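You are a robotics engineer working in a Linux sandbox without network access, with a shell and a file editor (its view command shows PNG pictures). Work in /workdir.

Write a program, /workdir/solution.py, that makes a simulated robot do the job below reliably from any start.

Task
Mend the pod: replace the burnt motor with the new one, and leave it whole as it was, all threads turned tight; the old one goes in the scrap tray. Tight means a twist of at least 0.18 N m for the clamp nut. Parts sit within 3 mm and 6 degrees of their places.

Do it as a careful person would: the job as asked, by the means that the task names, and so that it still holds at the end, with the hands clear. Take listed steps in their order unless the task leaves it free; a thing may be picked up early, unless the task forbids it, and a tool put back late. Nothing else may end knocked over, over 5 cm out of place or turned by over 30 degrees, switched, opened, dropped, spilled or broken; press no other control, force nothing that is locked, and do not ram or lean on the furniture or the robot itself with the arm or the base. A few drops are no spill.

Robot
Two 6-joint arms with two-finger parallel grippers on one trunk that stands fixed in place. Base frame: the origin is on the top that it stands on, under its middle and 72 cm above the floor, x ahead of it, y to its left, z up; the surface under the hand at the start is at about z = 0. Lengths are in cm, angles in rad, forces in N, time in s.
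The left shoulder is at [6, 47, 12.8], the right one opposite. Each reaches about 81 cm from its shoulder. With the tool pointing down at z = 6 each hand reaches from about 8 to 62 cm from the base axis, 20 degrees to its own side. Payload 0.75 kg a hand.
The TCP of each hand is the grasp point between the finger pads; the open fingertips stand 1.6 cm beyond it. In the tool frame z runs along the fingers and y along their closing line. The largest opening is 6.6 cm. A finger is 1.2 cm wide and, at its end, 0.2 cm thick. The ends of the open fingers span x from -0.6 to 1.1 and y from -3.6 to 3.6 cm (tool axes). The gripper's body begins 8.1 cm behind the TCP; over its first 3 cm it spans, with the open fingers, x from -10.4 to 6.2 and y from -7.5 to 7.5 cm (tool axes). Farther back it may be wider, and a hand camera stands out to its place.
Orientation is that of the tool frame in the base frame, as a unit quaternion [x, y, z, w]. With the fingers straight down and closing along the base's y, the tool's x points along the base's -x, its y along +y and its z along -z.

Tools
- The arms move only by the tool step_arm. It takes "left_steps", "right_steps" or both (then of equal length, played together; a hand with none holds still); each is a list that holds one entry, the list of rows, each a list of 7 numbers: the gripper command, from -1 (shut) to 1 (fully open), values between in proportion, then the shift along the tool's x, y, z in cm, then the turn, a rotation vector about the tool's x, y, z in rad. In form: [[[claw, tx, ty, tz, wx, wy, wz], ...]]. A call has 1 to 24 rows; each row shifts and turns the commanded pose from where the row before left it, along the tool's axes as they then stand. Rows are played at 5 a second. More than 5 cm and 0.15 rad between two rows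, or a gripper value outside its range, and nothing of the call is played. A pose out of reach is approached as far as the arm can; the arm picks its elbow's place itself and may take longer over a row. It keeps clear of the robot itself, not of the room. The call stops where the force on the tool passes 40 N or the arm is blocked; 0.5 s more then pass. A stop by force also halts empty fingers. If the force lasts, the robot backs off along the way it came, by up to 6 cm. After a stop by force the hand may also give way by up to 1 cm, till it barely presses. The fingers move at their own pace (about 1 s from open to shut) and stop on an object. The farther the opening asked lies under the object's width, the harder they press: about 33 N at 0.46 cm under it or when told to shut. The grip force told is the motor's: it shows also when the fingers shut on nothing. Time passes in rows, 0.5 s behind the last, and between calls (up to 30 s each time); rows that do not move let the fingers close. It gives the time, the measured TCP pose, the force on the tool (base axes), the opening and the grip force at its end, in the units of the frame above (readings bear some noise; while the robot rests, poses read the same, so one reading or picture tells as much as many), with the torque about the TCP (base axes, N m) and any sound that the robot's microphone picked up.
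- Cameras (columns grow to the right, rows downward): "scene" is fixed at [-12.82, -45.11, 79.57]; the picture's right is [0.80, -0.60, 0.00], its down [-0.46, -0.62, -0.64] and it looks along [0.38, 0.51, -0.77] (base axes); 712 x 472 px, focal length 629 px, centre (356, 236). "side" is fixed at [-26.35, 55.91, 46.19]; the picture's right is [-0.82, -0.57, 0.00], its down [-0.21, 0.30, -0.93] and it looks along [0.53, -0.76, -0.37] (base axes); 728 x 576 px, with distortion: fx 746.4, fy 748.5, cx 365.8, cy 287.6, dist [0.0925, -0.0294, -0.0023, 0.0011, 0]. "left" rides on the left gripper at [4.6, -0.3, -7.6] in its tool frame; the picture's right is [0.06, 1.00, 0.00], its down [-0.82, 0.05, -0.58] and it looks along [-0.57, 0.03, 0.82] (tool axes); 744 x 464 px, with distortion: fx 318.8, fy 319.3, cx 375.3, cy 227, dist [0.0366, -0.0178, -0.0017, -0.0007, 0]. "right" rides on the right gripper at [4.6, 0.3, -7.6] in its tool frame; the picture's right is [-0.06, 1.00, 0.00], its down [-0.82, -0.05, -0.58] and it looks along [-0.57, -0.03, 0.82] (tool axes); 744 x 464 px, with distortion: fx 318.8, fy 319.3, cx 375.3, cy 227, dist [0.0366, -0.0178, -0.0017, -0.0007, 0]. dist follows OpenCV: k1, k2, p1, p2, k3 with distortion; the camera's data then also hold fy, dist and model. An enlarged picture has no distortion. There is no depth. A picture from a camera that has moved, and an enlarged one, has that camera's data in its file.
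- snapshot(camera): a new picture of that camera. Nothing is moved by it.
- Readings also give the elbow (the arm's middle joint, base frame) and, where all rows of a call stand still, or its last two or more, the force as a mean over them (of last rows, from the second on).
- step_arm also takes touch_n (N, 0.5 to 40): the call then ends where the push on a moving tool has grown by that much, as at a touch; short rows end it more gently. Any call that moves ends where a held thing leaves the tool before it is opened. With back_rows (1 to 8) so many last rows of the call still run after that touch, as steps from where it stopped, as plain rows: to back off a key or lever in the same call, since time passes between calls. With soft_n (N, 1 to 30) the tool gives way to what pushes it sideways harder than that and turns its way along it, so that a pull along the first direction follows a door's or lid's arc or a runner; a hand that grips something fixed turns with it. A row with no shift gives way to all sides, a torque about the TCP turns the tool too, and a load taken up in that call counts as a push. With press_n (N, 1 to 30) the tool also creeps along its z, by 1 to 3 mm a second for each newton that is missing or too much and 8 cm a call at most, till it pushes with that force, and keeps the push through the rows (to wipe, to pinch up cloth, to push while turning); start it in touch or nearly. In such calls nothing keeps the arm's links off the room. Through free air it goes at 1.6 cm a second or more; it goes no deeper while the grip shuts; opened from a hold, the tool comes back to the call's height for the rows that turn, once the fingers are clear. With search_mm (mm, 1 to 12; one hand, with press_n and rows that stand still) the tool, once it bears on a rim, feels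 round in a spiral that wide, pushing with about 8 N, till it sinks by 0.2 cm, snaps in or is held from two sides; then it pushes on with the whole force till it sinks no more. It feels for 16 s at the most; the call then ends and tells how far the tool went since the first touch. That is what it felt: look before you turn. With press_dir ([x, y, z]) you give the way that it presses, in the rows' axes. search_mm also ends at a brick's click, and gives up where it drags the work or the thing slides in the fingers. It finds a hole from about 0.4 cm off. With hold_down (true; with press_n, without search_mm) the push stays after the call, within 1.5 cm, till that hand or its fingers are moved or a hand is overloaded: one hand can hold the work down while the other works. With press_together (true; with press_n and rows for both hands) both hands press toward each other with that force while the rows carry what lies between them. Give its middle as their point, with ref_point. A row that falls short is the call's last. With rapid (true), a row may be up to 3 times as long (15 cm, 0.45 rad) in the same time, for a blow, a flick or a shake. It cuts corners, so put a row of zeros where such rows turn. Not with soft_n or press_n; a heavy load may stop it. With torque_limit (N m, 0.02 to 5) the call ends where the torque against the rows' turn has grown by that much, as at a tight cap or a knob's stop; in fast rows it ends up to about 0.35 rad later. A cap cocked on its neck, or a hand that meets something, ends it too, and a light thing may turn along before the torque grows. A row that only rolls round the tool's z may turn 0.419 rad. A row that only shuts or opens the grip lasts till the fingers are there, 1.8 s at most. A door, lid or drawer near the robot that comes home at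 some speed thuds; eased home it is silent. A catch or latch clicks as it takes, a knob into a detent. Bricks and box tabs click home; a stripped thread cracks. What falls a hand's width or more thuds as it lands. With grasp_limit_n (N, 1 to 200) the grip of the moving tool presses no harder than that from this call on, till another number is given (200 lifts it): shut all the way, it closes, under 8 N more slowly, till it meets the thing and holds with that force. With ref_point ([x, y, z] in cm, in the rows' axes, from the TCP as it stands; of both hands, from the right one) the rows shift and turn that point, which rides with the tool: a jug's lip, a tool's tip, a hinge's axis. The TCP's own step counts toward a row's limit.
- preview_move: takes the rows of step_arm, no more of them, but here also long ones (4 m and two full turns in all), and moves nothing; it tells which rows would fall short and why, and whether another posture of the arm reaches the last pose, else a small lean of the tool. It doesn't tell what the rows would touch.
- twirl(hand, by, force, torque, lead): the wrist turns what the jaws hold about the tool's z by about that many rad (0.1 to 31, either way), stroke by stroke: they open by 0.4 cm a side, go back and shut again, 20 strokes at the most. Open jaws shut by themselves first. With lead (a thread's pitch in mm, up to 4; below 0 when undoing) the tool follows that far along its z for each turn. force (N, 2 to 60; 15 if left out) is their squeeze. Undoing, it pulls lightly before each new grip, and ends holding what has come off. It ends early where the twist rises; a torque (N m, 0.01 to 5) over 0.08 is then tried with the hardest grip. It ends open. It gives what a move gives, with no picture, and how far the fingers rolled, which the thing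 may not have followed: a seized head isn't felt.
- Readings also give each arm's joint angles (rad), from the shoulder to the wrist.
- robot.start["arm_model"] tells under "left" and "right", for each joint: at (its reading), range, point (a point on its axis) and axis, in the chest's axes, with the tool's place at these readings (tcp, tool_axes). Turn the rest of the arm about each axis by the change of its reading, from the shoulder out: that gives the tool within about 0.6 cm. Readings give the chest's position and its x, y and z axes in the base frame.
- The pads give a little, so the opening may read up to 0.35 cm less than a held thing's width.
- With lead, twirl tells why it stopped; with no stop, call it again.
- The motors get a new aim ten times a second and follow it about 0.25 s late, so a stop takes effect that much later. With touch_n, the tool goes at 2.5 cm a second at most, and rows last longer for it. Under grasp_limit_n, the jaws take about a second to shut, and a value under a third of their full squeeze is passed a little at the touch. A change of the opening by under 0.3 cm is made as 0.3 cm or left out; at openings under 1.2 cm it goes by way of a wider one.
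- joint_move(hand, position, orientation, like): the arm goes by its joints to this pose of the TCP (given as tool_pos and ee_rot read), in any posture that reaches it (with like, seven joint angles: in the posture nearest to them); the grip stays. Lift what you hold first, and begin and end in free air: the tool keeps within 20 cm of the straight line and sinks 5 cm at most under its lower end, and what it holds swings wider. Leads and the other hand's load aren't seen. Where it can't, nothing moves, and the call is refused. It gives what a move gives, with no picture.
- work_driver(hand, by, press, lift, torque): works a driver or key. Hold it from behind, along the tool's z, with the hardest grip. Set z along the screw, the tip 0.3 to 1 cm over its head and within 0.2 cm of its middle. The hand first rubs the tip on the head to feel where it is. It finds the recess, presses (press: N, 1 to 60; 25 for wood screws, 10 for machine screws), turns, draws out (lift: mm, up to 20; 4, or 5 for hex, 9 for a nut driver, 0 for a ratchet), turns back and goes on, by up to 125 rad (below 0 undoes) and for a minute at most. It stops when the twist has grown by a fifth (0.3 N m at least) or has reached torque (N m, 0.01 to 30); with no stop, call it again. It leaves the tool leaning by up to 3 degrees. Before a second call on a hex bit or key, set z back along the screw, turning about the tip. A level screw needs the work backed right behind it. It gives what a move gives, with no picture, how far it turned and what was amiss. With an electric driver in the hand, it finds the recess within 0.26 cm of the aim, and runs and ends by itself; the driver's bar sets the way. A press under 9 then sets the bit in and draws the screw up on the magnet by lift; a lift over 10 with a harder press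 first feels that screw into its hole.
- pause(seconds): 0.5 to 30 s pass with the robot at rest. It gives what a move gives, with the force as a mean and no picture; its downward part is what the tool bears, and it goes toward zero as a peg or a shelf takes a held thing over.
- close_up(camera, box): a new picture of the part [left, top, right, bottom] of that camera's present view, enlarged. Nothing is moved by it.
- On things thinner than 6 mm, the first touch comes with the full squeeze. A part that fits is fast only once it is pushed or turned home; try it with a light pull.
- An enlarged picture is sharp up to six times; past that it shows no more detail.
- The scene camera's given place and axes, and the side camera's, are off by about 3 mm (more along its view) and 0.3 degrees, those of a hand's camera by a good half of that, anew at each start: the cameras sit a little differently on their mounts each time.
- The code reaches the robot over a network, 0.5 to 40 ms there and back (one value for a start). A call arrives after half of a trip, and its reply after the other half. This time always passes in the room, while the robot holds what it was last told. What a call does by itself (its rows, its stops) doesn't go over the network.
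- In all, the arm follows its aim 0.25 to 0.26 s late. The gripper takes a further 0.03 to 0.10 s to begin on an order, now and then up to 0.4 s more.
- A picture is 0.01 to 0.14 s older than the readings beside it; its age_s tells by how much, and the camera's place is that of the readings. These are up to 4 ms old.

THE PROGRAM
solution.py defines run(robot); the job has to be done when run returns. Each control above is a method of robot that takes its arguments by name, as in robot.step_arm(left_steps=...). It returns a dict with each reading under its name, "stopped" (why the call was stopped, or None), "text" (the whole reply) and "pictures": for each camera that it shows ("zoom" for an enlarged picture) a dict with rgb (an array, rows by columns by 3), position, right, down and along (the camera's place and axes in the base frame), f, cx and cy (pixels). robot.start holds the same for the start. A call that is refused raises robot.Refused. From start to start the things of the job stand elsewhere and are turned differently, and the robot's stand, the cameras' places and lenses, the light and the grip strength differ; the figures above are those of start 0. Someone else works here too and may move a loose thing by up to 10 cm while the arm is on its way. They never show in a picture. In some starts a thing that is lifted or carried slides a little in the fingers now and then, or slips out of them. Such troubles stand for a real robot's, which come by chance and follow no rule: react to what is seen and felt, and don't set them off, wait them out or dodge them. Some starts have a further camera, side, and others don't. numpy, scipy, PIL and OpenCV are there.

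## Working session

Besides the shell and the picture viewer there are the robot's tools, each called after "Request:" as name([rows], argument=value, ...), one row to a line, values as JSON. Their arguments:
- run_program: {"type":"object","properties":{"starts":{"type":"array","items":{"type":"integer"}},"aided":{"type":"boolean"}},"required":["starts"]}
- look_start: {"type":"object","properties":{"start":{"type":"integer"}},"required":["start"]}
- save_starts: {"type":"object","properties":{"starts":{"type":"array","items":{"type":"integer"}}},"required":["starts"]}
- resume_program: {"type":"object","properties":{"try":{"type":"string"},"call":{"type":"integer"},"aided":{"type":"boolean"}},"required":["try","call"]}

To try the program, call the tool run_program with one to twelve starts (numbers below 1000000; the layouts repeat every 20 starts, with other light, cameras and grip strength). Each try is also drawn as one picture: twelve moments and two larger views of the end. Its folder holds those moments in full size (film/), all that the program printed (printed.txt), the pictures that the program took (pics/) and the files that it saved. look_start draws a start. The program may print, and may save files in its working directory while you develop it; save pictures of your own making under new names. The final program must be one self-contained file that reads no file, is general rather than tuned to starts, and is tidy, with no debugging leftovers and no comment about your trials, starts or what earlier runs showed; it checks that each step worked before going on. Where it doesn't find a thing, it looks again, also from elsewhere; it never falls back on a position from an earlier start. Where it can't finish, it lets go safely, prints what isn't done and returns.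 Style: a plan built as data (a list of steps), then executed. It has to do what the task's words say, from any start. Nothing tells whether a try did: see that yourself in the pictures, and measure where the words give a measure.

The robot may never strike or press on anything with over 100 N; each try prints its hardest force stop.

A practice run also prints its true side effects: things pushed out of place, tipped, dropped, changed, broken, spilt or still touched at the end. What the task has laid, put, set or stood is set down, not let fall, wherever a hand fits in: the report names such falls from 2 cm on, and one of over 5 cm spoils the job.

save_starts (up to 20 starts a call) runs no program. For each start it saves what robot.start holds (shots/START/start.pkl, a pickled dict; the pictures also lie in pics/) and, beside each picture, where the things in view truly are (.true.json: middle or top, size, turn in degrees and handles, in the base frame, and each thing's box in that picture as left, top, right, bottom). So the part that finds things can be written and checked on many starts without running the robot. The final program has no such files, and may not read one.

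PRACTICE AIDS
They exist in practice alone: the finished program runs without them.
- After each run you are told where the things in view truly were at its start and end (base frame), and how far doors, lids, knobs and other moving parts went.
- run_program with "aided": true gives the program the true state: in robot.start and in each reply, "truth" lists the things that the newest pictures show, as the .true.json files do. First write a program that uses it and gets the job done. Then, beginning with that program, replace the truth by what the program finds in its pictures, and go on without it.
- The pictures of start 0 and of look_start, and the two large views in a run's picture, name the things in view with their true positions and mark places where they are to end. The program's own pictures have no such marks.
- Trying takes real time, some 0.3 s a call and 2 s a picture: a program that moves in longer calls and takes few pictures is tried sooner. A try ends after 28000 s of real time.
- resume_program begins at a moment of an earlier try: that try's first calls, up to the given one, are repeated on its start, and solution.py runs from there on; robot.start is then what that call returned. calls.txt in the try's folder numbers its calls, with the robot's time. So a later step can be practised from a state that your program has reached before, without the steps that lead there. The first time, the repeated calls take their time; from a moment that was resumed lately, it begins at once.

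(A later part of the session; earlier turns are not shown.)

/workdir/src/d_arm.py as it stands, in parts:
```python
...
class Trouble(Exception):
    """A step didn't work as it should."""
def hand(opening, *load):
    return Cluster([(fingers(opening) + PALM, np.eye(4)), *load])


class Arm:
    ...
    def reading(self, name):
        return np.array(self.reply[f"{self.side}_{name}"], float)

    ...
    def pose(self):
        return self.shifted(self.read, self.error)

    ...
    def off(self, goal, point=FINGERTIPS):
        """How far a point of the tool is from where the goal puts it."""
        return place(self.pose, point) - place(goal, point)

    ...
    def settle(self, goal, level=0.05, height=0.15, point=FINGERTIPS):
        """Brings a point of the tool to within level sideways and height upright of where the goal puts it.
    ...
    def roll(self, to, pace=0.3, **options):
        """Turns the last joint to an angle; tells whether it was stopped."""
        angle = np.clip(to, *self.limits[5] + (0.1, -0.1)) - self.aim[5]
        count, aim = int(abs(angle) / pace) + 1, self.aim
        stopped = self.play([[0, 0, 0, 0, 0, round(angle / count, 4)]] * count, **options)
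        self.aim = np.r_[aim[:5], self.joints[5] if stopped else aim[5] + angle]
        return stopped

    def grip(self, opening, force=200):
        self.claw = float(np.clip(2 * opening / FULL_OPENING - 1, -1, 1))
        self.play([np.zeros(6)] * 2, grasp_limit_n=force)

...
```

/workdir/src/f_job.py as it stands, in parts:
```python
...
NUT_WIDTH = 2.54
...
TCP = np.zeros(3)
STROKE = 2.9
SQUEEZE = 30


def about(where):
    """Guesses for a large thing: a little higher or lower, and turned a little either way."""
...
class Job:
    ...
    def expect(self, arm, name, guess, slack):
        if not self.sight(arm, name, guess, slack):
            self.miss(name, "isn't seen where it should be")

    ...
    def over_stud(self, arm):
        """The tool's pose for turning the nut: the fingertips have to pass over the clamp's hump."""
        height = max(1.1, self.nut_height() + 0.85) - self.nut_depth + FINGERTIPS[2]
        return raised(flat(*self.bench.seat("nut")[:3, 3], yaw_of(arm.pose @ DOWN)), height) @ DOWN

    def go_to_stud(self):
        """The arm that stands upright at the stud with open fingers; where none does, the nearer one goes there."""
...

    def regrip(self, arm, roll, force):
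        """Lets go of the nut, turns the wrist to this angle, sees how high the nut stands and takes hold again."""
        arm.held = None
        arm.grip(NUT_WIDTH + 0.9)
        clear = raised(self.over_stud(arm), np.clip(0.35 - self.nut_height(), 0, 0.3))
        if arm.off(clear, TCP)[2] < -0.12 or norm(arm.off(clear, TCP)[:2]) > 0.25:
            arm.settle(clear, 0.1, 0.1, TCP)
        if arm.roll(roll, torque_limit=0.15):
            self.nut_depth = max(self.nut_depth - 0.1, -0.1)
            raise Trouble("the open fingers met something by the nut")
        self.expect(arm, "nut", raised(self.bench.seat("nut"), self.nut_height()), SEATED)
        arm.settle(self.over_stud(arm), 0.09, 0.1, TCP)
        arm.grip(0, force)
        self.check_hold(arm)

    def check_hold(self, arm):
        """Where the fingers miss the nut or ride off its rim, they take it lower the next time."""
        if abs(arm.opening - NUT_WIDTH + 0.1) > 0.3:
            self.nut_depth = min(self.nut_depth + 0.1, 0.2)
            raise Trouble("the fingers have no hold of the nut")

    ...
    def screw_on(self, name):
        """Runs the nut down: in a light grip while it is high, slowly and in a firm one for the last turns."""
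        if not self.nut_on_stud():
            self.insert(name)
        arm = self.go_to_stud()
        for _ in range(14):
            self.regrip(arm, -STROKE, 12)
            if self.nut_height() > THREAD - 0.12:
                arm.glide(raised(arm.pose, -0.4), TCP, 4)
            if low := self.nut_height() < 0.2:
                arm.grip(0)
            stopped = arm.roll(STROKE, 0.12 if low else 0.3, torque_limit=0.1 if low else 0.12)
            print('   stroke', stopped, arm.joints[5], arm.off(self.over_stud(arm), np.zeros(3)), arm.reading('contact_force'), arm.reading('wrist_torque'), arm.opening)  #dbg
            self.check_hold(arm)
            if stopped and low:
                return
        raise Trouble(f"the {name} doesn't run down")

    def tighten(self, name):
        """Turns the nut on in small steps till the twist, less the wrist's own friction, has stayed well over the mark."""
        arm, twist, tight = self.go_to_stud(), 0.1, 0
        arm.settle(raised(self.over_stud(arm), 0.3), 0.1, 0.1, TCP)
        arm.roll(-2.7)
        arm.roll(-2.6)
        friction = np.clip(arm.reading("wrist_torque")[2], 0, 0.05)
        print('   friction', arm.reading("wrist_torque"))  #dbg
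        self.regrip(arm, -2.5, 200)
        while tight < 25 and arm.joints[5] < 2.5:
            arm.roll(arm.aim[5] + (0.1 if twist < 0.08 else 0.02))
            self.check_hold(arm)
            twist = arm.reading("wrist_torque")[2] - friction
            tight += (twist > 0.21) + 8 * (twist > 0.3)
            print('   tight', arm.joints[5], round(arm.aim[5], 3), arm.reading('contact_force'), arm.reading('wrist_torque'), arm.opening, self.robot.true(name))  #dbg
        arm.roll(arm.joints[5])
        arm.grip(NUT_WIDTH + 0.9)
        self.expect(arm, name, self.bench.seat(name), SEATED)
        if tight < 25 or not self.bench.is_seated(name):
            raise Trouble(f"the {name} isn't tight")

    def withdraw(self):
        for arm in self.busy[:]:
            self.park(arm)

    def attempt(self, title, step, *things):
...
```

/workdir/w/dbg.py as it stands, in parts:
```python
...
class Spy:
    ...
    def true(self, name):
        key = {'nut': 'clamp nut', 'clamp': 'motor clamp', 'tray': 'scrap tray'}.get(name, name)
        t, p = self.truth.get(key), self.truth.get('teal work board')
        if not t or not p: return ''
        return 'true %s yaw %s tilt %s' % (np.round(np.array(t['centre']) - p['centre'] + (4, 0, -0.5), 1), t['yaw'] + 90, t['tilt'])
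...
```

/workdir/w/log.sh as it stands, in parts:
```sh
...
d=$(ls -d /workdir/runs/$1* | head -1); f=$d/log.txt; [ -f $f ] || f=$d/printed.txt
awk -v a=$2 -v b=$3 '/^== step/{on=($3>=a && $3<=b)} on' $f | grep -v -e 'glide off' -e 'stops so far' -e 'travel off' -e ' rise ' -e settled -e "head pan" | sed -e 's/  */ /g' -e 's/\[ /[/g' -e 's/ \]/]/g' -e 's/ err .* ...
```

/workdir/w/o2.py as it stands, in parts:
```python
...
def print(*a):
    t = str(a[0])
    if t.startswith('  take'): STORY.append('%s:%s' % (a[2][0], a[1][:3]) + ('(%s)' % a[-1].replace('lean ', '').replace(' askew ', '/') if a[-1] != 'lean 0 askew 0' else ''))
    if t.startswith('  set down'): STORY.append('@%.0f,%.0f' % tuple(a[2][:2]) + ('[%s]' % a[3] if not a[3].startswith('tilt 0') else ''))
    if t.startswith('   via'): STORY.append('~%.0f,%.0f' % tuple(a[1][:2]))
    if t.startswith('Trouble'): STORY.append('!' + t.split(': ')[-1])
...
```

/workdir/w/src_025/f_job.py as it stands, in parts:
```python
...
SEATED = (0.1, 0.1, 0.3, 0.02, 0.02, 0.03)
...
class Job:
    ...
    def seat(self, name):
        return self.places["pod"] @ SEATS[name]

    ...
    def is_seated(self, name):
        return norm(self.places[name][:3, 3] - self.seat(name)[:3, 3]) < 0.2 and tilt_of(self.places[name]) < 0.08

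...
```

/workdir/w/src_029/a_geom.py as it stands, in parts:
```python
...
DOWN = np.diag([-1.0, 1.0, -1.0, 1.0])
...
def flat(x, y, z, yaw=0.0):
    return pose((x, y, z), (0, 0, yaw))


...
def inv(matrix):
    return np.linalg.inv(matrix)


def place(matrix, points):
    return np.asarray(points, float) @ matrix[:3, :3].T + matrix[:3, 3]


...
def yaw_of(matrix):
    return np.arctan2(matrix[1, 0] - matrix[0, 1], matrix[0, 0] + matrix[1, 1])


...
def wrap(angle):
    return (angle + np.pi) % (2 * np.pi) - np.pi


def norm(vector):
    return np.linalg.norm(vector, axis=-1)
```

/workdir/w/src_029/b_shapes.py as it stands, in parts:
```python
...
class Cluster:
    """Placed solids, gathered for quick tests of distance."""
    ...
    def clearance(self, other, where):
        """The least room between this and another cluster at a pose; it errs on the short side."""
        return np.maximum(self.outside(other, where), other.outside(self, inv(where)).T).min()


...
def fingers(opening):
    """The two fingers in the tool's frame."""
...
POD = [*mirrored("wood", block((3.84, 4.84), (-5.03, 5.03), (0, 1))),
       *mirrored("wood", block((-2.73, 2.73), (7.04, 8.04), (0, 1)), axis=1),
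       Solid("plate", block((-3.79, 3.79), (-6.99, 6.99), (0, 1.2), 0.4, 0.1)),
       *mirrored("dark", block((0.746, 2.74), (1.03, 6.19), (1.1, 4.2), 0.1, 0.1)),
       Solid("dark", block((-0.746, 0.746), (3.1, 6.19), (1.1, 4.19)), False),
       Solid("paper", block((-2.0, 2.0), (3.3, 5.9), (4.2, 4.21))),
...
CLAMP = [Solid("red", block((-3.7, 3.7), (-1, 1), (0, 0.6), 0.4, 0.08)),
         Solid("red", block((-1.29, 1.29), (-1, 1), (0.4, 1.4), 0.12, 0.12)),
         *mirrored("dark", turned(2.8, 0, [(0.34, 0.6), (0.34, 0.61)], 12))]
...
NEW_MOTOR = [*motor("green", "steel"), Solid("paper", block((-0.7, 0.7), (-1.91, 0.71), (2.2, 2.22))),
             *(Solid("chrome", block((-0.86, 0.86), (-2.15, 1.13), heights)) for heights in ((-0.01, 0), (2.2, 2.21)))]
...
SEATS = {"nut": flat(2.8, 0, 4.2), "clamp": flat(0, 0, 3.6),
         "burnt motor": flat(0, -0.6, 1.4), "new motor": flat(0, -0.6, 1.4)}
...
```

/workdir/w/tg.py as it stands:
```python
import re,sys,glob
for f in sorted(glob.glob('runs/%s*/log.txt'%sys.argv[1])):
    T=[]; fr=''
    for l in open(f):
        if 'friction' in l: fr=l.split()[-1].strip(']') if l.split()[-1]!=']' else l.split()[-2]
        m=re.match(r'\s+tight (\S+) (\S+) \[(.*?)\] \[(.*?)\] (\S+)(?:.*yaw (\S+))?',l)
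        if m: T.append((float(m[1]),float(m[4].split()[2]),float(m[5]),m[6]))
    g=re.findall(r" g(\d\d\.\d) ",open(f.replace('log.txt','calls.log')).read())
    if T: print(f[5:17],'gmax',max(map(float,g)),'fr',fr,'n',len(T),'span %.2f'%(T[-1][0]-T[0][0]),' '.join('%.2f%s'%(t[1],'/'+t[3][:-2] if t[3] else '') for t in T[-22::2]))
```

```bash
cd /workdir && cat > w/t1.py <<'E'
exec(open('/workdir/dev.py').read())
for name,body in (('clamp',[(CLAMP,SEATS['clamp'])]),('pod',[([s for s in POD if s.colour!='steel'],np.eye(4))]),('motor',[(NEW_MOTOR,SEATS['new motor'])])):
    c=Cluster(body)
    for w in (3.44,2.5):
        print(name,w,[round(c.clearance(hand(w),flat(2.8,0,4.2+1.1+1.57,np.pi+np.radians(a))@DOWN@pose((-0.15,0,0.45))),2) for a in range(-50,51,10)])
E
python3 w/t1.py; python3 - <<'E'
p='/workdir/src/f_job.py'; s=open(p).read()
old=s[s.index("    def tighten(self, name):"):s.index("    def withdraw(self):")]
new='''    def tighten(self, name):
        """Turns the nut on in small steps till the twist has stayed well over the mark.

        The fingers take it low down, to either side of the clamp, which leaves room for short strokes only.
        """
        arm, tight = self.go_to_stud(), 0
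        across = wrap(arm.joints[5] + yaw_of(inv(self.places["pod"]) @ arm.pose @ DOWN) - np.pi)
        for _ in range(12):
            self.regrip(arm, across - 0.5, 200, (-0.15, 0, 0.45))
            twist = SNUG
            while tight < 25 and arm.aim[5] < min(across + 0.5, STROKE):
                arm.roll(arm.aim[5] + (0.1 if twist < SNUG else 0.02))
                self.check_hold(arm)
                twist = arm.reading("wrist_torque")[2]
                tight += (twist > TIGHT + 0.06) + 8 * (twist > TIGHT + 0.14)
                print('   tight', arm.joints[5], round(arm.aim[5], 3), arm.reading('contact_force'), arm.reading('wrist_torque'), arm.opening, self.robot.true(name), arm.off(self.over_stud(arm), TCP))  #dbg
            arm.roll(arm.joints[5])
            if tight >= 25:
                break
        arm.grip(NUT_WIDTH + 0.9)
        self.expect(arm, name, self.bench.seat(name), SEATED)
        if tight < 25 or not self.bench.is_seated(name):
            raise Trouble(f"the {name} isn't tight")

'''
s=s.replace(old,new)
s=s.replace("""SQUEEZE = 30
""","""SQUEEZE = 30
# Twists of the nut in N m: where it begins to bear on the clamp, and what it has to reach.
SNUG, TIGHT = 0.1, 0.18
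""")
s=s.replace("torque_limit=0.1 if low else 0.12)","torque_limit=SNUG if low else 0.12)")
s=s.replace("def regrip(self, arm, roll, force):","def regrip(self, arm, roll, force, shift=TCP):")
s=s.replace("""        arm.settle(self.over_stud(arm), 0.09, 0.1, TCP)
        arm.grip(0, force)""","""        arm.settle(self.over_stud(arm) @ pose(shift), 0.09, 0.1, TCP)
        arm.grip(0, force)""")
open(p,'w').write(s)
E
./mk.sh
```

```text
clamp 3.44 [np.float64(-0.01), np.float64(0.28), np.float64(0.56), np.float64(0.83), np.float64(0.86), np.float64(0.94), np.float64(0.86), np.float64(0.83), np.float64(0.56), np.float64(0.28), np.float64(-0.01)]
clamp 2.5 [np.float64(0.02), np.float64(0.28), np.float64(0.55), np.float64(0.66), np.float64(0.67), np.float64(0.72), np.float64(0.67), np.float64(0.66), np.float64(0.55), np.float64(0.28), np.float64(0.02)]
pod 3.44 [np.float64(0.69), np.float64(0.53), np.float64(0.3), np.float64(0.05), np.float64(0.59), np.float64(0.65), np.float64(0.65), np.float64(0.65), np.float64(0.65), np.float64(0.65), np.float64(0.65)]
pod 2.5 [np.float64(1.07), np.float64(0.9), np.float64(0.73), np.float64(0.43), np.float64(0.65), np.float64(0.65), np.float64(0.65), np.float64(0.65), np.float64(0.65), np.float64(0.65), np.float64(0.65)]
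motor 3.44 [np.float64(1.23), np.float64(1.23), np.float64(1.23), np.float64(1.23), np.float64(1.52), np.float64(2.0), np.float64(1.84), np.float64(1.62), np.float64(1.42), np.float64(1.25), np.float64(1.24)]
motor 2.5 [np.float64(1.23), np.float64(1.23), np.float64(1.23), np.float64(1.23), np.float64(1.52), np.float64(2.0), np.float64(1.89), np.float64(1.72), np.float64(1.51), np.float64(1.25), np.float64(1.24)]
```

```bash
cd /workdir && cat > w/t1.py <<'E'
exec(open('/workdir/dev.py').read())
from scipy.optimize import nnls
def dist(A,B):
    D=(A[:,None]-B[None]).reshape(-1,3); M=np.vstack([D.T,1e3*np.ones(len(D))]); w,_=nnls(M,np.r_[0,0,0,1e3],maxiter=10000); return norm(w@D)
wheel=POD[-2].points
for w in (3.44,2.5):
    print(w,[round(float(min(dist(place(flat(2.8,0,4.2+1.1+1.57,np.pi+np.radians(a))@DOWN@pose((-0.15,0,0.45)),s.points),wheel) for s in fingers(w))),2) for a in range(-50,51,10)])
    print(w,'shallow',[round(float(min(dist(place(flat(2.8,0,4.2+1.1+1.57,np.pi+np.radians(a))@DOWN,s.points),wheel) for s in fingers(w))),2) for a in range(-90,91,15)])
E
python3 w/t1.py
```

```text
3.44 [0.69, 0.62, 0.64, 0.76, 1.12, 1.55, 1.94, 2.28, 2.43, 2.11, 1.8]
3.44 shallow [1.24, 0.98, 0.97, 0.82, 0.78, 0.95, 1.5, 2.03, 2.41, 1.92, 1.45, 1.0, 0.79]
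2.5 [1.11, 1.02, 1.0, 1.06, 1.25, 1.58, 1.94, 2.19, 2.22, 1.98, 1.76]
2.5 shallow [1.49, 1.36, 1.39, 1.24, 1.15, 1.22, 1.54, 2.0, 2.18, 1.81, 1.47, 1.21, 1.15]
```

Request:
run_program(starts=[237,258,260,261,265,266,271,274,277,281,283,286], aided=true)

```text
start 237: the program ran to its end; ended at 782 s after 616 calls; force stops 0; side effects: none; picture: runs/032_start237/film.png
truly, at the start (base frame, cm): new motor middle [29.9, -19.5, 3.1], turned 0.0 degrees; motor clamp middle [33.7, -1.0, 6.3], turned -90.0 degrees; clamp nut middle [36.5, -1.0, 6.9], turned -90.0 degrees; burnt motor middle [33.7, -1.6, 4.5], turned -90.0 degrees; scrap tray top [33.2, 18.5, 2.4], turned -90.0 degrees; scrap tray middle [33.2, 18.5, 3.2], turned -90.0 degrees; drive pod base middle [35.7, -0.9, 5.4], turned -90.0 degrees; teal work board middle [37.7, -1.0, 1.5], turned -90.0 degrees; pod leaflet middle [64.4, -1.0, 13.3], turned -90.0 degrees
truly, at the end (base frame, cm): new motor middle [33.7, -1.6, 4.5], turned -91.0 degrees; motor clamp middle [33.8, -1.1, 6.3], turned -90.0 degrees; clamp nut middle [36.5, -1.0, 6.9], turned -150.0 degrees; burnt motor middle [33.4, 18.4, 3.5], turned -92.0 degrees; scrap tray top [33.2, 18.5, 2.4], turned -90.0 degrees; scrap tray middle [33.2, 18.5, 3.2], turned -90.0 degrees; drive pod base middle [35.7, -0.9, 5.4], turned -90.0 degrees; teal work board middle [37.7, -1.0, 1.5], turned -90.0 degrees
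Done.

start 258: the program ran to its end; ended at 765 s after 595 calls; force stops 0; side effects: none; picture: runs/032_start258/film.png
truly, at the start (base frame, cm): new motor middle [29.9, -19.5, 3.1], turned 0.0 degrees; motor clamp middle [33.7, -1.0, 6.3], turned -90.0 degrees; clamp nut middle [36.5, -1.0, 6.9], turned -90.0 degrees; burnt motor middle [33.7, -1.6, 4.5], turned -90.0 degrees; scrap tray top [33.2, 18.5, 2.4], turned -90.0 degrees; drive pod base middle [35.7, -0.8, 5.4], turned -90.0 degrees; scrap tray middle [33.2, 18.5, 3.2], turned -90.0 degrees; teal work board middle [37.7, -1.0, 1.5], turned -90.0 degrees; pod leaflet middle [64.4, -1.0, 13.3], turned -90.0 degrees
truly, at the end (base frame, cm): new motor middle [33.8, -1.5, 4.5], turned -90.0 degrees; motor clamp middle [33.7, -1.0, 6.3], turned -90.0 degrees; clamp nut middle [36.5, -1.0, 6.9], turned -154.0 degrees; burnt motor middle [33.2, 18.6, 3.5], turned -89.0 degrees; scrap tray top [33.2, 18.5, 2.4], turned -90.0 degrees; scrap tray middle [33.2, 18.5, 3.2], turned -90.0 degrees; drive pod base middle [35.7, -0.8, 5.4], turned -90.0 degrees; teal work board middle [37.7, -1.0, 1.5], turned -90.0 degrees
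Done.

start 260: the program ran to its end; ended at 709 s after 552 calls; force stops 0; side effects: none; picture: runs/032_start260/film.png
truly, at the start (base frame, cm): new motor middle [19.9, -24.5, 3.1], turned 0.0 degrees; motor clamp middle [23.7, -6.0, 6.3], turned -90.0 degrees; clamp nut middle [26.5, -6.0, 6.9], turned -90.0 degrees; burnt motor middle [23.7, -6.6, 4.5], turned -90.0 degrees; scrap tray top [23.2, 13.5, 2.4], turned -90.0 degrees; drive pod base middle [25.7, -5.9, 5.4], turned -90.0 degrees; teal work board middle [27.7, -6.0, 1.5], turned -90.0 degrees; scrap tray middle [23.2, 13.5, 3.2], turned -90.0 degrees; pod leaflet middle [54.4, -6.0, 13.3], turned -90.0 degrees
truly, at the end (base frame, cm): new motor middle [23.7, -6.5, 4.5], turned -90.0 degrees; motor clamp middle [23.7, -6.0, 6.3], turned -91.0 degrees; clamp nut middle [26.5, -6.0, 6.9], turned -159.0 degrees; burnt motor middle [23.3, 13.4, 3.5], turned -89.0 degrees; scrap tray top [23.2, 13.5, 2.4], turned -90.0 degrees; scrap tray middle [23.2, 13.5, 3.2], turned -90.0 degrees; drive pod base middle [25.7, -5.9, 5.4], turned -90.0 degrees; teal work board middle [27.7, -6.0, 1.5], turned -90.0 degrees; pod leaflet middle [54.4, -6.0, 13.3], turned -90.0 degrees
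Done.

start 261: the program ran to its end; ended at 709 s after 545 calls; force stops 0; side effects: none; picture: runs/032_start261/film.png
truly, at the start (base frame, cm): new motor middle [29.9, -24.5, 3.1], turned 0.0 degrees; motor clamp middle [33.7, -6.0, 6.3], turned -90.0 degrees; clamp nut middle [36.5, -6.0, 6.9], turned -90.0 degrees; burnt motor middle [33.7, -6.6, 4.5], turned -90.0 degrees; scrap tray top [33.2, 13.5, 2.4], turned -90.0 degrees; scrap tray middle [33.2, 13.5, 3.2], turned -90.0 degrees; drive pod base middle [35.7, -5.9, 5.4], turned -90.0 degrees; teal work board middle [37.7, -6.0, 1.5], turned -90.0 degrees; pod leaflet middle [64.7, -6.3, 13.3], turned -90.0 degrees
truly, at the end (base frame, cm): new motor middle [33.7, -6.6, 4.5], turned -90.0 degrees; motor clamp middle [33.7, -6.0, 6.3], turned -90.0 degrees; clamp nut middle [36.5, -6.0, 6.9], turned -156.0 degrees; burnt motor middle [33.3, 13.5, 3.5], turned -90.0 degrees; scrap tray top [33.2, 13.5, 2.4], turned -90.0 degrees; scrap tray middle [33.2, 13.5, 3.2], turned -90.0 degrees; drive pod base middle [35.7, -5.9, 5.4], turned -90.0 degrees; teal work board middle [37.7, -6.0, 1.5], turned -90.0 degrees
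Done.

start 265: the program ran to its end; ended at 770 s after 628 calls; force stops 0; side effects: none; picture: runs/032_start265/film.png
truly, at the start (base frame, cm): new motor middle [24.9, -14.5, 3.1], turned 0.0 degrees; motor clamp middle [28.7, 4.0, 6.3], turned -90.0 degrees; clamp nut middle [31.5, 4.0, 6.9], turned -90.0 degrees; burnt motor middle [28.7, 3.4, 4.5], turned -90.0 degrees; scrap tray top [28.2, 23.5, 2.4], turned -90.0 degrees; drive pod base middle [30.7, 4.1, 5.4], turned -90.0 degrees; teal work board middle [32.7, 4.0, 1.5], turned -90.0 degrees; scrap tray middle [28.2, 23.5, 3.2], turned -90.0 degrees; pod leaflet middle [59.4, 4.0, 13.3], turned -90.0 degrees
truly, at the end (base frame, cm): new motor middle [28.7, 3.5, 4.5], turned -90.0 degrees; motor clamp middle [28.7, 4.0, 6.3], turned -90.0 degrees; clamp nut middle [31.5, 4.1, 6.9], turned -121.0 degrees; burnt motor middle [28.2, 23.5, 3.5], turned -90.0 degrees; scrap tray top [28.2, 23.5, 2.4], turned -90.0 degrees; scrap tray middle [28.2, 23.5, 3.2], turned -90.0 degrees; drive pod base middle [30.7, 4.2, 5.4], turned -90.0 degrees; teal work board middle [32.7, 4.0, 1.5], turned -90.0 degrees; pod leaflet middle [59.4, 4.0, 13.3], turned -90.0 degrees
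Done.

start 266: the program ran to its end; ended at 746 s after 580 calls; force stops 0; side effects: none; picture: runs/032_start266/film.png
truly, at the start (base frame, cm): new motor middle [24.9, -9.5, 3.1], turned 0.0 degrees; motor clamp middle [28.7, 9.0, 6.3], turned -90.0 degrees; clamp nut middle [31.5, 9.0, 6.9], turned -90.0 degrees; burnt motor middle [28.7, 8.4, 4.5], turned -90.0 degrees; scrap tray top [28.2, 28.5, 2.4], turned -90.0 degrees; scrap tray middle [28.2, 28.5, 3.2], turned -90.0 degrees; drive pod base middle [30.7, 9.1, 5.4], turned -90.0 degrees; teal work board middle [32.7, 9.0, 1.5], turned -90.0 degrees; pod leaflet middle [59.4, 9.0, 13.3], turned -90.0 degrees
truly, at the end (base frame, cm): new motor middle [28.7, 8.4, 4.5], turned -90.0 degrees; motor clamp middle [28.7, 8.9, 6.3], turned -90.0 degrees; clamp nut middle [31.5, 9.0, 6.9], turned -156.0 degrees; burnt motor middle [28.4, 28.3, 3.5], turned -89.0 degrees; scrap tray top [28.2, 28.5, 2.4], turned -90.0 degrees; scrap tray middle [28.2, 28.5, 3.2], turned -90.0 degrees; drive pod base middle [30.7, 9.1, 5.4], turned -90.0 degrees; teal work board middle [32.7, 9.0, 1.5], turned -90.0 degrees; pod leaflet middle [59.4, 9.0, 13.3], turned -90.0 degrees
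Done.

start 271: the program ran to its end; ended at 733 s after 586 calls; force stops 0; side effects: none; picture: runs/032_start271/film.png
truly, at the start (base frame, cm): new motor middle [24.9, -19.5, 3.1], turned 0.0 degrees; motor clamp middle [28.7, -1.0, 6.3], turned -90.0 degrees; clamp nut middle [31.5, -1.0, 6.9], turned -90.0 degrees; burnt motor middle [28.7, -1.6, 4.5], turned -90.0 degrees; scrap tray top [28.2, 18.5, 2.4], turned -90.0 degrees; drive pod base middle [30.7, -0.8, 5.4], turned -90.0 degrees; scrap tray middle [28.2, 18.5, 3.2], turned -90.0 degrees; teal work board middle [32.7, -1.0, 1.5], turned -90.0 degrees; pod leaflet middle [59.4, -1.0, 13.3], turned -90.0 degrees
truly, at the end (base frame, cm): new motor middle [28.8, -1.5, 4.5], turned -90.0 degrees; motor clamp middle [28.8, -1.0, 6.3], turned -91.0 degrees; clamp nut middle [31.5, -0.9, 6.9], turned -135.0 degrees; burnt motor middle [28.2, 18.5, 3.5], turned -90.0 degrees; scrap tray top [28.2, 18.5, 2.4], turned -90.0 degrees; scrap tray middle [28.2, 18.5, 3.2], turned -90.0 degrees; drive pod base middle [30.7, -0.8, 5.4], turned -90.0 degrees; teal work board middle [32.7, -1.0, 1.5], turned -90.0 degrees
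Done.

start 274: the program ran to its end; ended at 822 s after 631 calls; force stops 0; side effects: none; picture: runs/032_start274/film.png
truly, at the start (base frame, cm): new motor middle [19.9, -14.5, 3.1], turned 0.0 degrees; motor clamp middle [23.7, 4.0, 6.3], turned -90.0 degrees; clamp nut middle [26.5, 4.0, 6.9], turned -90.0 degrees; burnt motor middle [23.7, 3.4, 4.5], turned -90.0 degrees; scrap tray top [23.2, 23.5, 2.4], turned -90.0 degrees; drive pod base middle [25.7, 4.1, 5.4], turned -90.0 degrees; teal work board middle [27.7, 4.0, 1.5], turned -90.0 degrees; scrap tray middle [23.2, 23.5, 3.2], turned -90.0 degrees; pod leaflet middle [54.4, 4.0, 13.3], turned -90.0 degrees
truly, at the end (base frame, cm): new motor middle [23.8, 3.5, 4.5], turned -90.0 degrees; motor clamp middle [23.7, 4.0, 6.3], turned -90.0 degrees; clamp nut middle [26.5, 4.0, 6.9], turned -118.0 degrees; burnt motor middle [23.3, 23.4, 3.5], turned -91.0 degrees; scrap tray top [23.2, 23.5, 2.4], turned -90.0 degrees; scrap tray middle [23.2, 23.5, 3.2], turned -90.0 degrees; drive pod base middle [25.7, 4.2, 5.4], turned -90.0 degrees; teal work board middle [27.7, 4.0, 1.5], turned -90.0 degrees; pod leaflet middle [54.4, 4.0, 13.3], turned -90.0 degrees
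Trouble: fit the new motor: the new motor isn't seen where it should be
Trouble: fit the clamp: the clamp left the fingers
Done.

start 277: the program ran to its end; ended at 815 s after 633 calls; force stops 0; side effects: none; picture: runs/032_start277/film.png
truly, at the start (base frame, cm): new motor middle [29.9, -19.5, 3.1], turned 0.0 degrees; motor clamp middle [33.7, -1.0, 6.3], turned -90.0 degrees; clamp nut middle [36.5, -1.0, 6.9], turned -90.0 degrees; burnt motor middle [33.7, -1.6, 4.5], turned -90.0 degrees; scrap tray top [33.2, 18.5, 2.4], turned -90.0 degrees; drive pod base middle [35.7, -0.8, 5.4], turned -90.0 degrees; scrap tray middle [33.2, 18.5, 3.2], turned -90.0 degrees; teal work board middle [37.7, -1.0, 1.5], turned -90.0 degrees; pod leaflet middle [64.4, -1.0, 13.3], turned -90.0 degrees
truly, at the end (base frame, cm): new motor middle [33.7, -1.5, 4.5], turned -91.0 degrees; motor clamp middle [33.7, -1.0, 6.3], turned -91.0 degrees; clamp nut middle [36.5, -1.0, 6.9], turned 68.0 degrees; burnt motor middle [33.2, 18.6, 3.5], turned -91.0 degrees; scrap tray top [33.2, 18.5, 2.4], turned -90.0 degrees; scrap tray middle [33.2, 18.5, 3.2], turned -90.0 degrees; drive pod base middle [35.7, -0.8, 5.4], turned -91.0 degrees; teal work board middle [37.7, -1.0, 1.5], turned -90.0 degrees
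Done.

start 281: the program ran to its end; ended at 798 s after 600 calls; force stops 0; side effects: none; picture: runs/032_start281/film.png
truly, at the start (base frame, cm): new motor middle [29.9, -24.5, 3.1], turned 0.0 degrees; motor clamp middle [33.7, -6.0, 6.3], turned -90.0 degrees; clamp nut middle [36.5, -6.0, 6.9], turned -90.0 degrees; burnt motor middle [33.7, -6.6, 4.5], turned -90.0 degrees; scrap tray top [33.2, 13.5, 2.4], turned -90.0 degrees; scrap tray middle [33.2, 13.5, 3.2], turned -90.0 degrees; drive pod base middle [35.7, -5.9, 5.4], turned -90.0 degrees; teal work board middle [37.7, -6.0, 1.5], turned -90.0 degrees; pod leaflet middle [64.7, -6.3, 13.3], turned -90.0 degrees
truly, at the end (base frame, cm): new motor middle [33.7, -6.5, 4.5], turned -91.0 degrees; motor clamp middle [33.6, -6.0, 6.3], turned -91.0 degrees; clamp nut middle [36.5, -6.0, 6.9], turned -134.0 degrees; burnt motor middle [33.3, 13.4, 3.5], turned -90.0 degrees; scrap tray top [33.2, 13.5, 2.4], turned -90.0 degrees; scrap tray middle [33.2, 13.5, 3.2], turned -90.0 degrees; drive pod base middle [35.7, -5.9, 5.4], turned -91.0 degrees; teal work board middle [37.7, -6.0, 1.5], turned -90.0 degrees
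Trouble: take the clamp off: the clamp left the fingers
Done.

start 283: the program ran to its end; ended at 707 s after 554 calls; force stops 0; side effects: none; picture: runs/032_start283/film.png
truly, at the start (base frame, cm): new motor middle [19.9, -19.5, 3.1], turned 0.0 degrees; motor clamp middle [23.7, -1.0, 6.3], turned -90.0 degrees; clamp nut middle [26.5, -1.0, 6.9], turned -90.0 degrees; burnt motor middle [23.7, -1.6, 4.5], turned -90.0 degrees; scrap tray top [23.2, 18.5, 2.4], turned -90.0 degrees; drive pod base middle [25.7, -0.9, 5.4], turned -90.0 degrees; teal work board middle [27.7, -1.0, 1.5], turned -90.0 degrees; scrap tray middle [23.2, 18.5, 3.2], turned -90.0 degrees; pod leaflet middle [54.4, -1.0, 13.3], turned -90.0 degrees
truly, at the end (base frame, cm): new motor middle [23.7, -1.6, 4.5], turned -90.0 degrees; motor clamp middle [23.6, -1.0, 6.3], turned -91.0 degrees; clamp nut middle [26.5, -1.0, 6.9], turned -123.0 degrees; burnt motor middle [23.3, 18.4, 3.5], turned -91.0 degrees; scrap tray top [23.2, 18.5, 2.4], turned -90.0 degrees; scrap tray middle [23.2, 18.5, 3.2], turned -90.0 degrees; drive pod base middle [25.7, -0.9, 5.4], turned -90.0 degrees; teal work board middle [27.7, -1.0, 1.5], turned -90.0 degrees; pod leaflet middle [54.4, -1.0, 13.3], turned -90.0 degrees
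Trouble: screw the clamp nut on: the nut isn't seen where it should be
Done.

start 286: the program ran to its end; ended at 732 s after 569 calls; force stops 0; side effects: none; picture: runs/032_start286/film.png
truly, at the start (base frame, cm): new motor middle [24.9, -9.5, 3.1], turned 0.0 degrees; motor clamp middle [28.7, 9.0, 6.3], turned -90.0 degrees; clamp nut middle [31.5, 9.0, 6.9], turned -90.0 degrees; burnt motor middle [28.7, 8.4, 4.5], turned -90.0 degrees; scrap tray top [28.2, 28.5, 2.4], turned -90.0 degrees; drive pod base middle [30.7, 9.1, 5.4], turned -90.0 degrees; teal work board middle [32.7, 9.0, 1.5], turned -90.0 degrees; scrap tray middle [28.2, 28.5, 3.2], turned -90.0 degrees; pod leaflet middle [59.4, 9.0, 13.3], turned -90.0 degrees
truly, at the end (base frame, cm): new motor middle [28.7, 8.4, 4.5], turned -91.0 degrees; motor clamp middle [28.7, 9.0, 6.3], turned -91.0 degrees; clamp nut middle [31.5, 9.0, 6.9], turned -128.0 degrees; burnt motor middle [28.3, 28.5, 3.5], turned -89.0 degrees; scrap tray top [28.2, 28.5, 2.4], turned -90.0 degrees; scrap tray middle [28.2, 28.5, 3.2], turned -90.0 degrees; drive pod base middle [30.7, 9.1, 5.4], turned -91.0 degrees; teal work board middle [32.7, 9.0, 1.5], turned -90.0 degrees; pod leaflet middle [59.4, 9.0, 13.3], turned -90.0 degrees
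Done.
```

```bash
cd /workdir && cp -r src w/src_032 && python3 w/tg.py 032 | cut -c1-170; for f in runs/032*/log.txt; do echo "${f:14:3} $(grep '  tight' $f | sed -e 's/.*tilt . //' | sed -n '1p;$p' | tr '\n' ' ') $(grep -c 'stroke' $f) strokes"; done; for s in 274 281 283; do echo "--- $s"; grep -B2 -A30 "^Trouble" runs/032_start$s/log.txt | grep -e Trouble -e SLIP -e LOCATE -e sight | sed -e 's/  */ /g' -e 's/moved .* in pod/pod/' | head -8 | cut -c1-150; done
```

```text
032_start237 gmax 33.8 fr  n 10 span 0.25 0.08/-49 0.22/-55 0.22/-56 0.33/-57 0.34/-59
032_start258 gmax 33.9 fr  n 17 span 0.31 0.19/-58 0.17/-59 0.17/-59 0.18/-59 0.21/-60 0.23/-60 0.32/-62 0.34/-63 0.34/-64
032_start260 gmax 33.8 fr  n 20 span 0.37 0.18/-60 0.21/-62 0.25/-63 0.19/-64 0.10/-64 0.21/-64 0.23/-65 0.28/-66 0.27/-67 0.35/-68
032_start261 gmax 33.7 fr  n 18 span 0.33 0.19/-59 0.18/-60 0.17/-60 0.16/-60 0.17/-61 0.23/-61 0.31/-62 0.30/-64 0.33/-65
032_start265 gmax 33.8 fr  n 9 span 0.14 0.13/-23 0.27/-25 0.30/-27 0.34/-29 0.42/-31
032_start266 gmax 34.0 fr  n 21 span 0.39 0.14/-58 0.23/-60 0.25/-61 0.22/-61 0.15/-62 0.18/-62 0.24/-62 0.21/-63 0.28/-63 0.33/-64 0.34/-66
032_start271 gmax 33.8 fr  n 18 span 0.33 0.20/-38 0.27/-40 0.20/-40 0.19/-41 0.15/-41 0.22/-41 0.30/-42 0.31/-43 0.39/-45
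032_start274 gmax 34.0 fr  n 27 span 0.51 0.31/-23 0.30/-25 0.28/-25 0.27/-26 0.24/-26 0.18/-26 0.13/-26 0.20/-26 0.22/-27 0.30/-27 0.34/-28
032_start277 gmax 33.8 fr  n 19 span 0.35 0.12/169 0.15/167 0.14/167 0.21/166 0.21/165 0.24/163 0.27/162 0.32/161 0.32/160 0.36/159
032_start281 gmax 33.7 fr  n 15 span 0.26 0.13/-36 0.19/-38 0.25/-38 0.25/-39 0.29/-40 0.30/-42 0.31/-43 0.35/-44
032_start283 gmax 33.9 fr  n 10 span 0.16 0.15/-24 0.24/-26 0.28/-28 0.34/-30 0.36/-32
032_start286 gmax 33.9 fr  n 10 span 0.17 0.21/-31 0.29/-33 0.24/-35 0.34/-36 0.32/-37
237 [-0.21 -0.06 -0.46] [-0.18 -0.02 -0.47]  15 strokes
258 [-0.09 -0.04 -0.51] [-0.14 -0.02 -0.57]  15 strokes
260 [-0.08  0.04 -0.29] [ 0.05  0.07 -0.28]  15 strokes
261 [-0.12 -0.02 -0.47] [-0.09  0.02 -0.47]  15 strokes
265 [-0.22 -0.04 -0.53] [-0.24 -0.02 -0.5 ]  14 strokes
266 [-0.14 -0.06 -0.36] [-0.17 -0.05 -0.25]  15 strokes
271 [-0.07 -0.04 -0.42] [ 0.04 -0.02 -0.42]  15 strokes
274 [-0.15 -0.04 -0.4 ] [-0.15 -0.02 -0.45]  14 strokes
277 [-0.07 -0.02 -0.24] [ 0.01 -0.02 -0.26]  16 strokes
281 [-0.12 -0.03 -0.36] [-0.12 -0.03 -0.34]  14 strokes
283 [-0.18 -0.08 -0.44] [-0.29 -0.02 -0.37]  14 strokes
286 [-0.18 -0.03 -0.43] [-0.17 -0.03 -0.44]  14 strokes
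--- 274
 sight new motor 0.05/5 pod [ -3.7 -17.53 0. ] [-0.01 0.03 86.08] | true [ -1.5 -12.8 1.1] yaw 88.0 tilt 0
Trouble: fit the new motor: the new motor isn't seen where it should be
 LOCATE new motor [ -1.66 -12.69 0. ] yaw 90 tilt 0 true [ -1.5 -12.8 1.1] yaw 88.0 tilt 0
 sight new motor 0.85/71 pod [ -1.58 -12.76 0.07] [ 1.39 1.31 87.58] | true [ -1.5 -12.8 1.1] yaw 88.0 tilt 0
 sight new motor 0.88/71 pod [ -1.56 -12.76 0.08] [ 0.85 1.02 87.96] | true [ -1.5 -12.8 1.1] yaw 88.0 tilt 0
Trouble: fit the clamp: the clamp left the fingers
 SLIP clamp [11.53 7.82 6.81]
 LOCATE clamp [11.47 10.78 1.28] yaw -2 tilt 21 true [11.7 10.7 2. ] yaw -3.0 tilt 22
--- 281
Trouble: take the clamp off: the clamp left the fingers
 SLIP clamp [-1.26 -7.66 3.69]
 LOCATE clamp [-0.62 -6.14 1.69] yaw 10 tilt 6 true [-0.7 -6.2 2.8] yaw 12.0 tilt 0
--- 283
 sight nut 0.00/0 pod [ 9.05 -7.95 0. ] [ -0. 0. -168.13] | true [ 9.5 -1.4 0.8] yaw -14.0 tilt 0
Trouble: screw the clamp nut on: the nut isn't seen where it should be
 LOCATE nut [ 9.55 -1.19 0. ] yaw 0 tilt 0 true [ 9.5 -1.4 0.8] yaw -14.0 tilt 0
 sight nut 0.91/61 pod [ 9.55 -1.21 -0.12] [ 0.69 -0.14 -2.45] | true [ 9.5 -1.4 0.8] yaw -14.0 tilt 0
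 sight nut 0.81/63 pod [ 9.62 -1.15 -0.13] [ 0.51 -0.2 -2.68] | true [ 9.5 -1.4 0.8] yaw -14.0 tilt 0
 sight nut 0.90/57 pod [2.62 0.45 6.51] [ 1.39 -1.31 -3.26] | true [2.6 0.1 7.5] yaw -14.0 tilt 0
 sight nut 0.87/55 pod [2.84 0.03 6.64] [ 0.28 0.04 -2.98] | true [ 2.9 -0.3 7.6] yaw -14.0 tilt 2
```

```bash
cd /workdir && cat mk.sh && ./mk.sh final && wc solution.py && python3 -m py_compile solution.py && grep -n "dbg" solution.py | head; python3 -m pyflakes solution.py 2>&1 | head
```

```text
#!/bin/bash
# mk.sh [run step [extra.py]] : development build;  mk.sh final : the clean one
cd /workdir
if [ "$1" = final ]; then cat src/[a-f]_*.py | grep -v '#dbg' > solution.py; exit; fi
cat src/[a-f]_*.py w/dbg.py > solution.py
if [ -n "$1" ] && [ "$1" != - ]; then echo "RESUME = ('$1', $2)" >> solution.py; grep -h "== step $2 " runs/$1/printed.txt runs/$1/log.txt; fi
if [ -n "$3" ]; then cat "$3" >> solution.py; fi
python3 -m py_compile solution.py
 1550  9421 77357 solution.py
python3.13: No module named pyflakes
```

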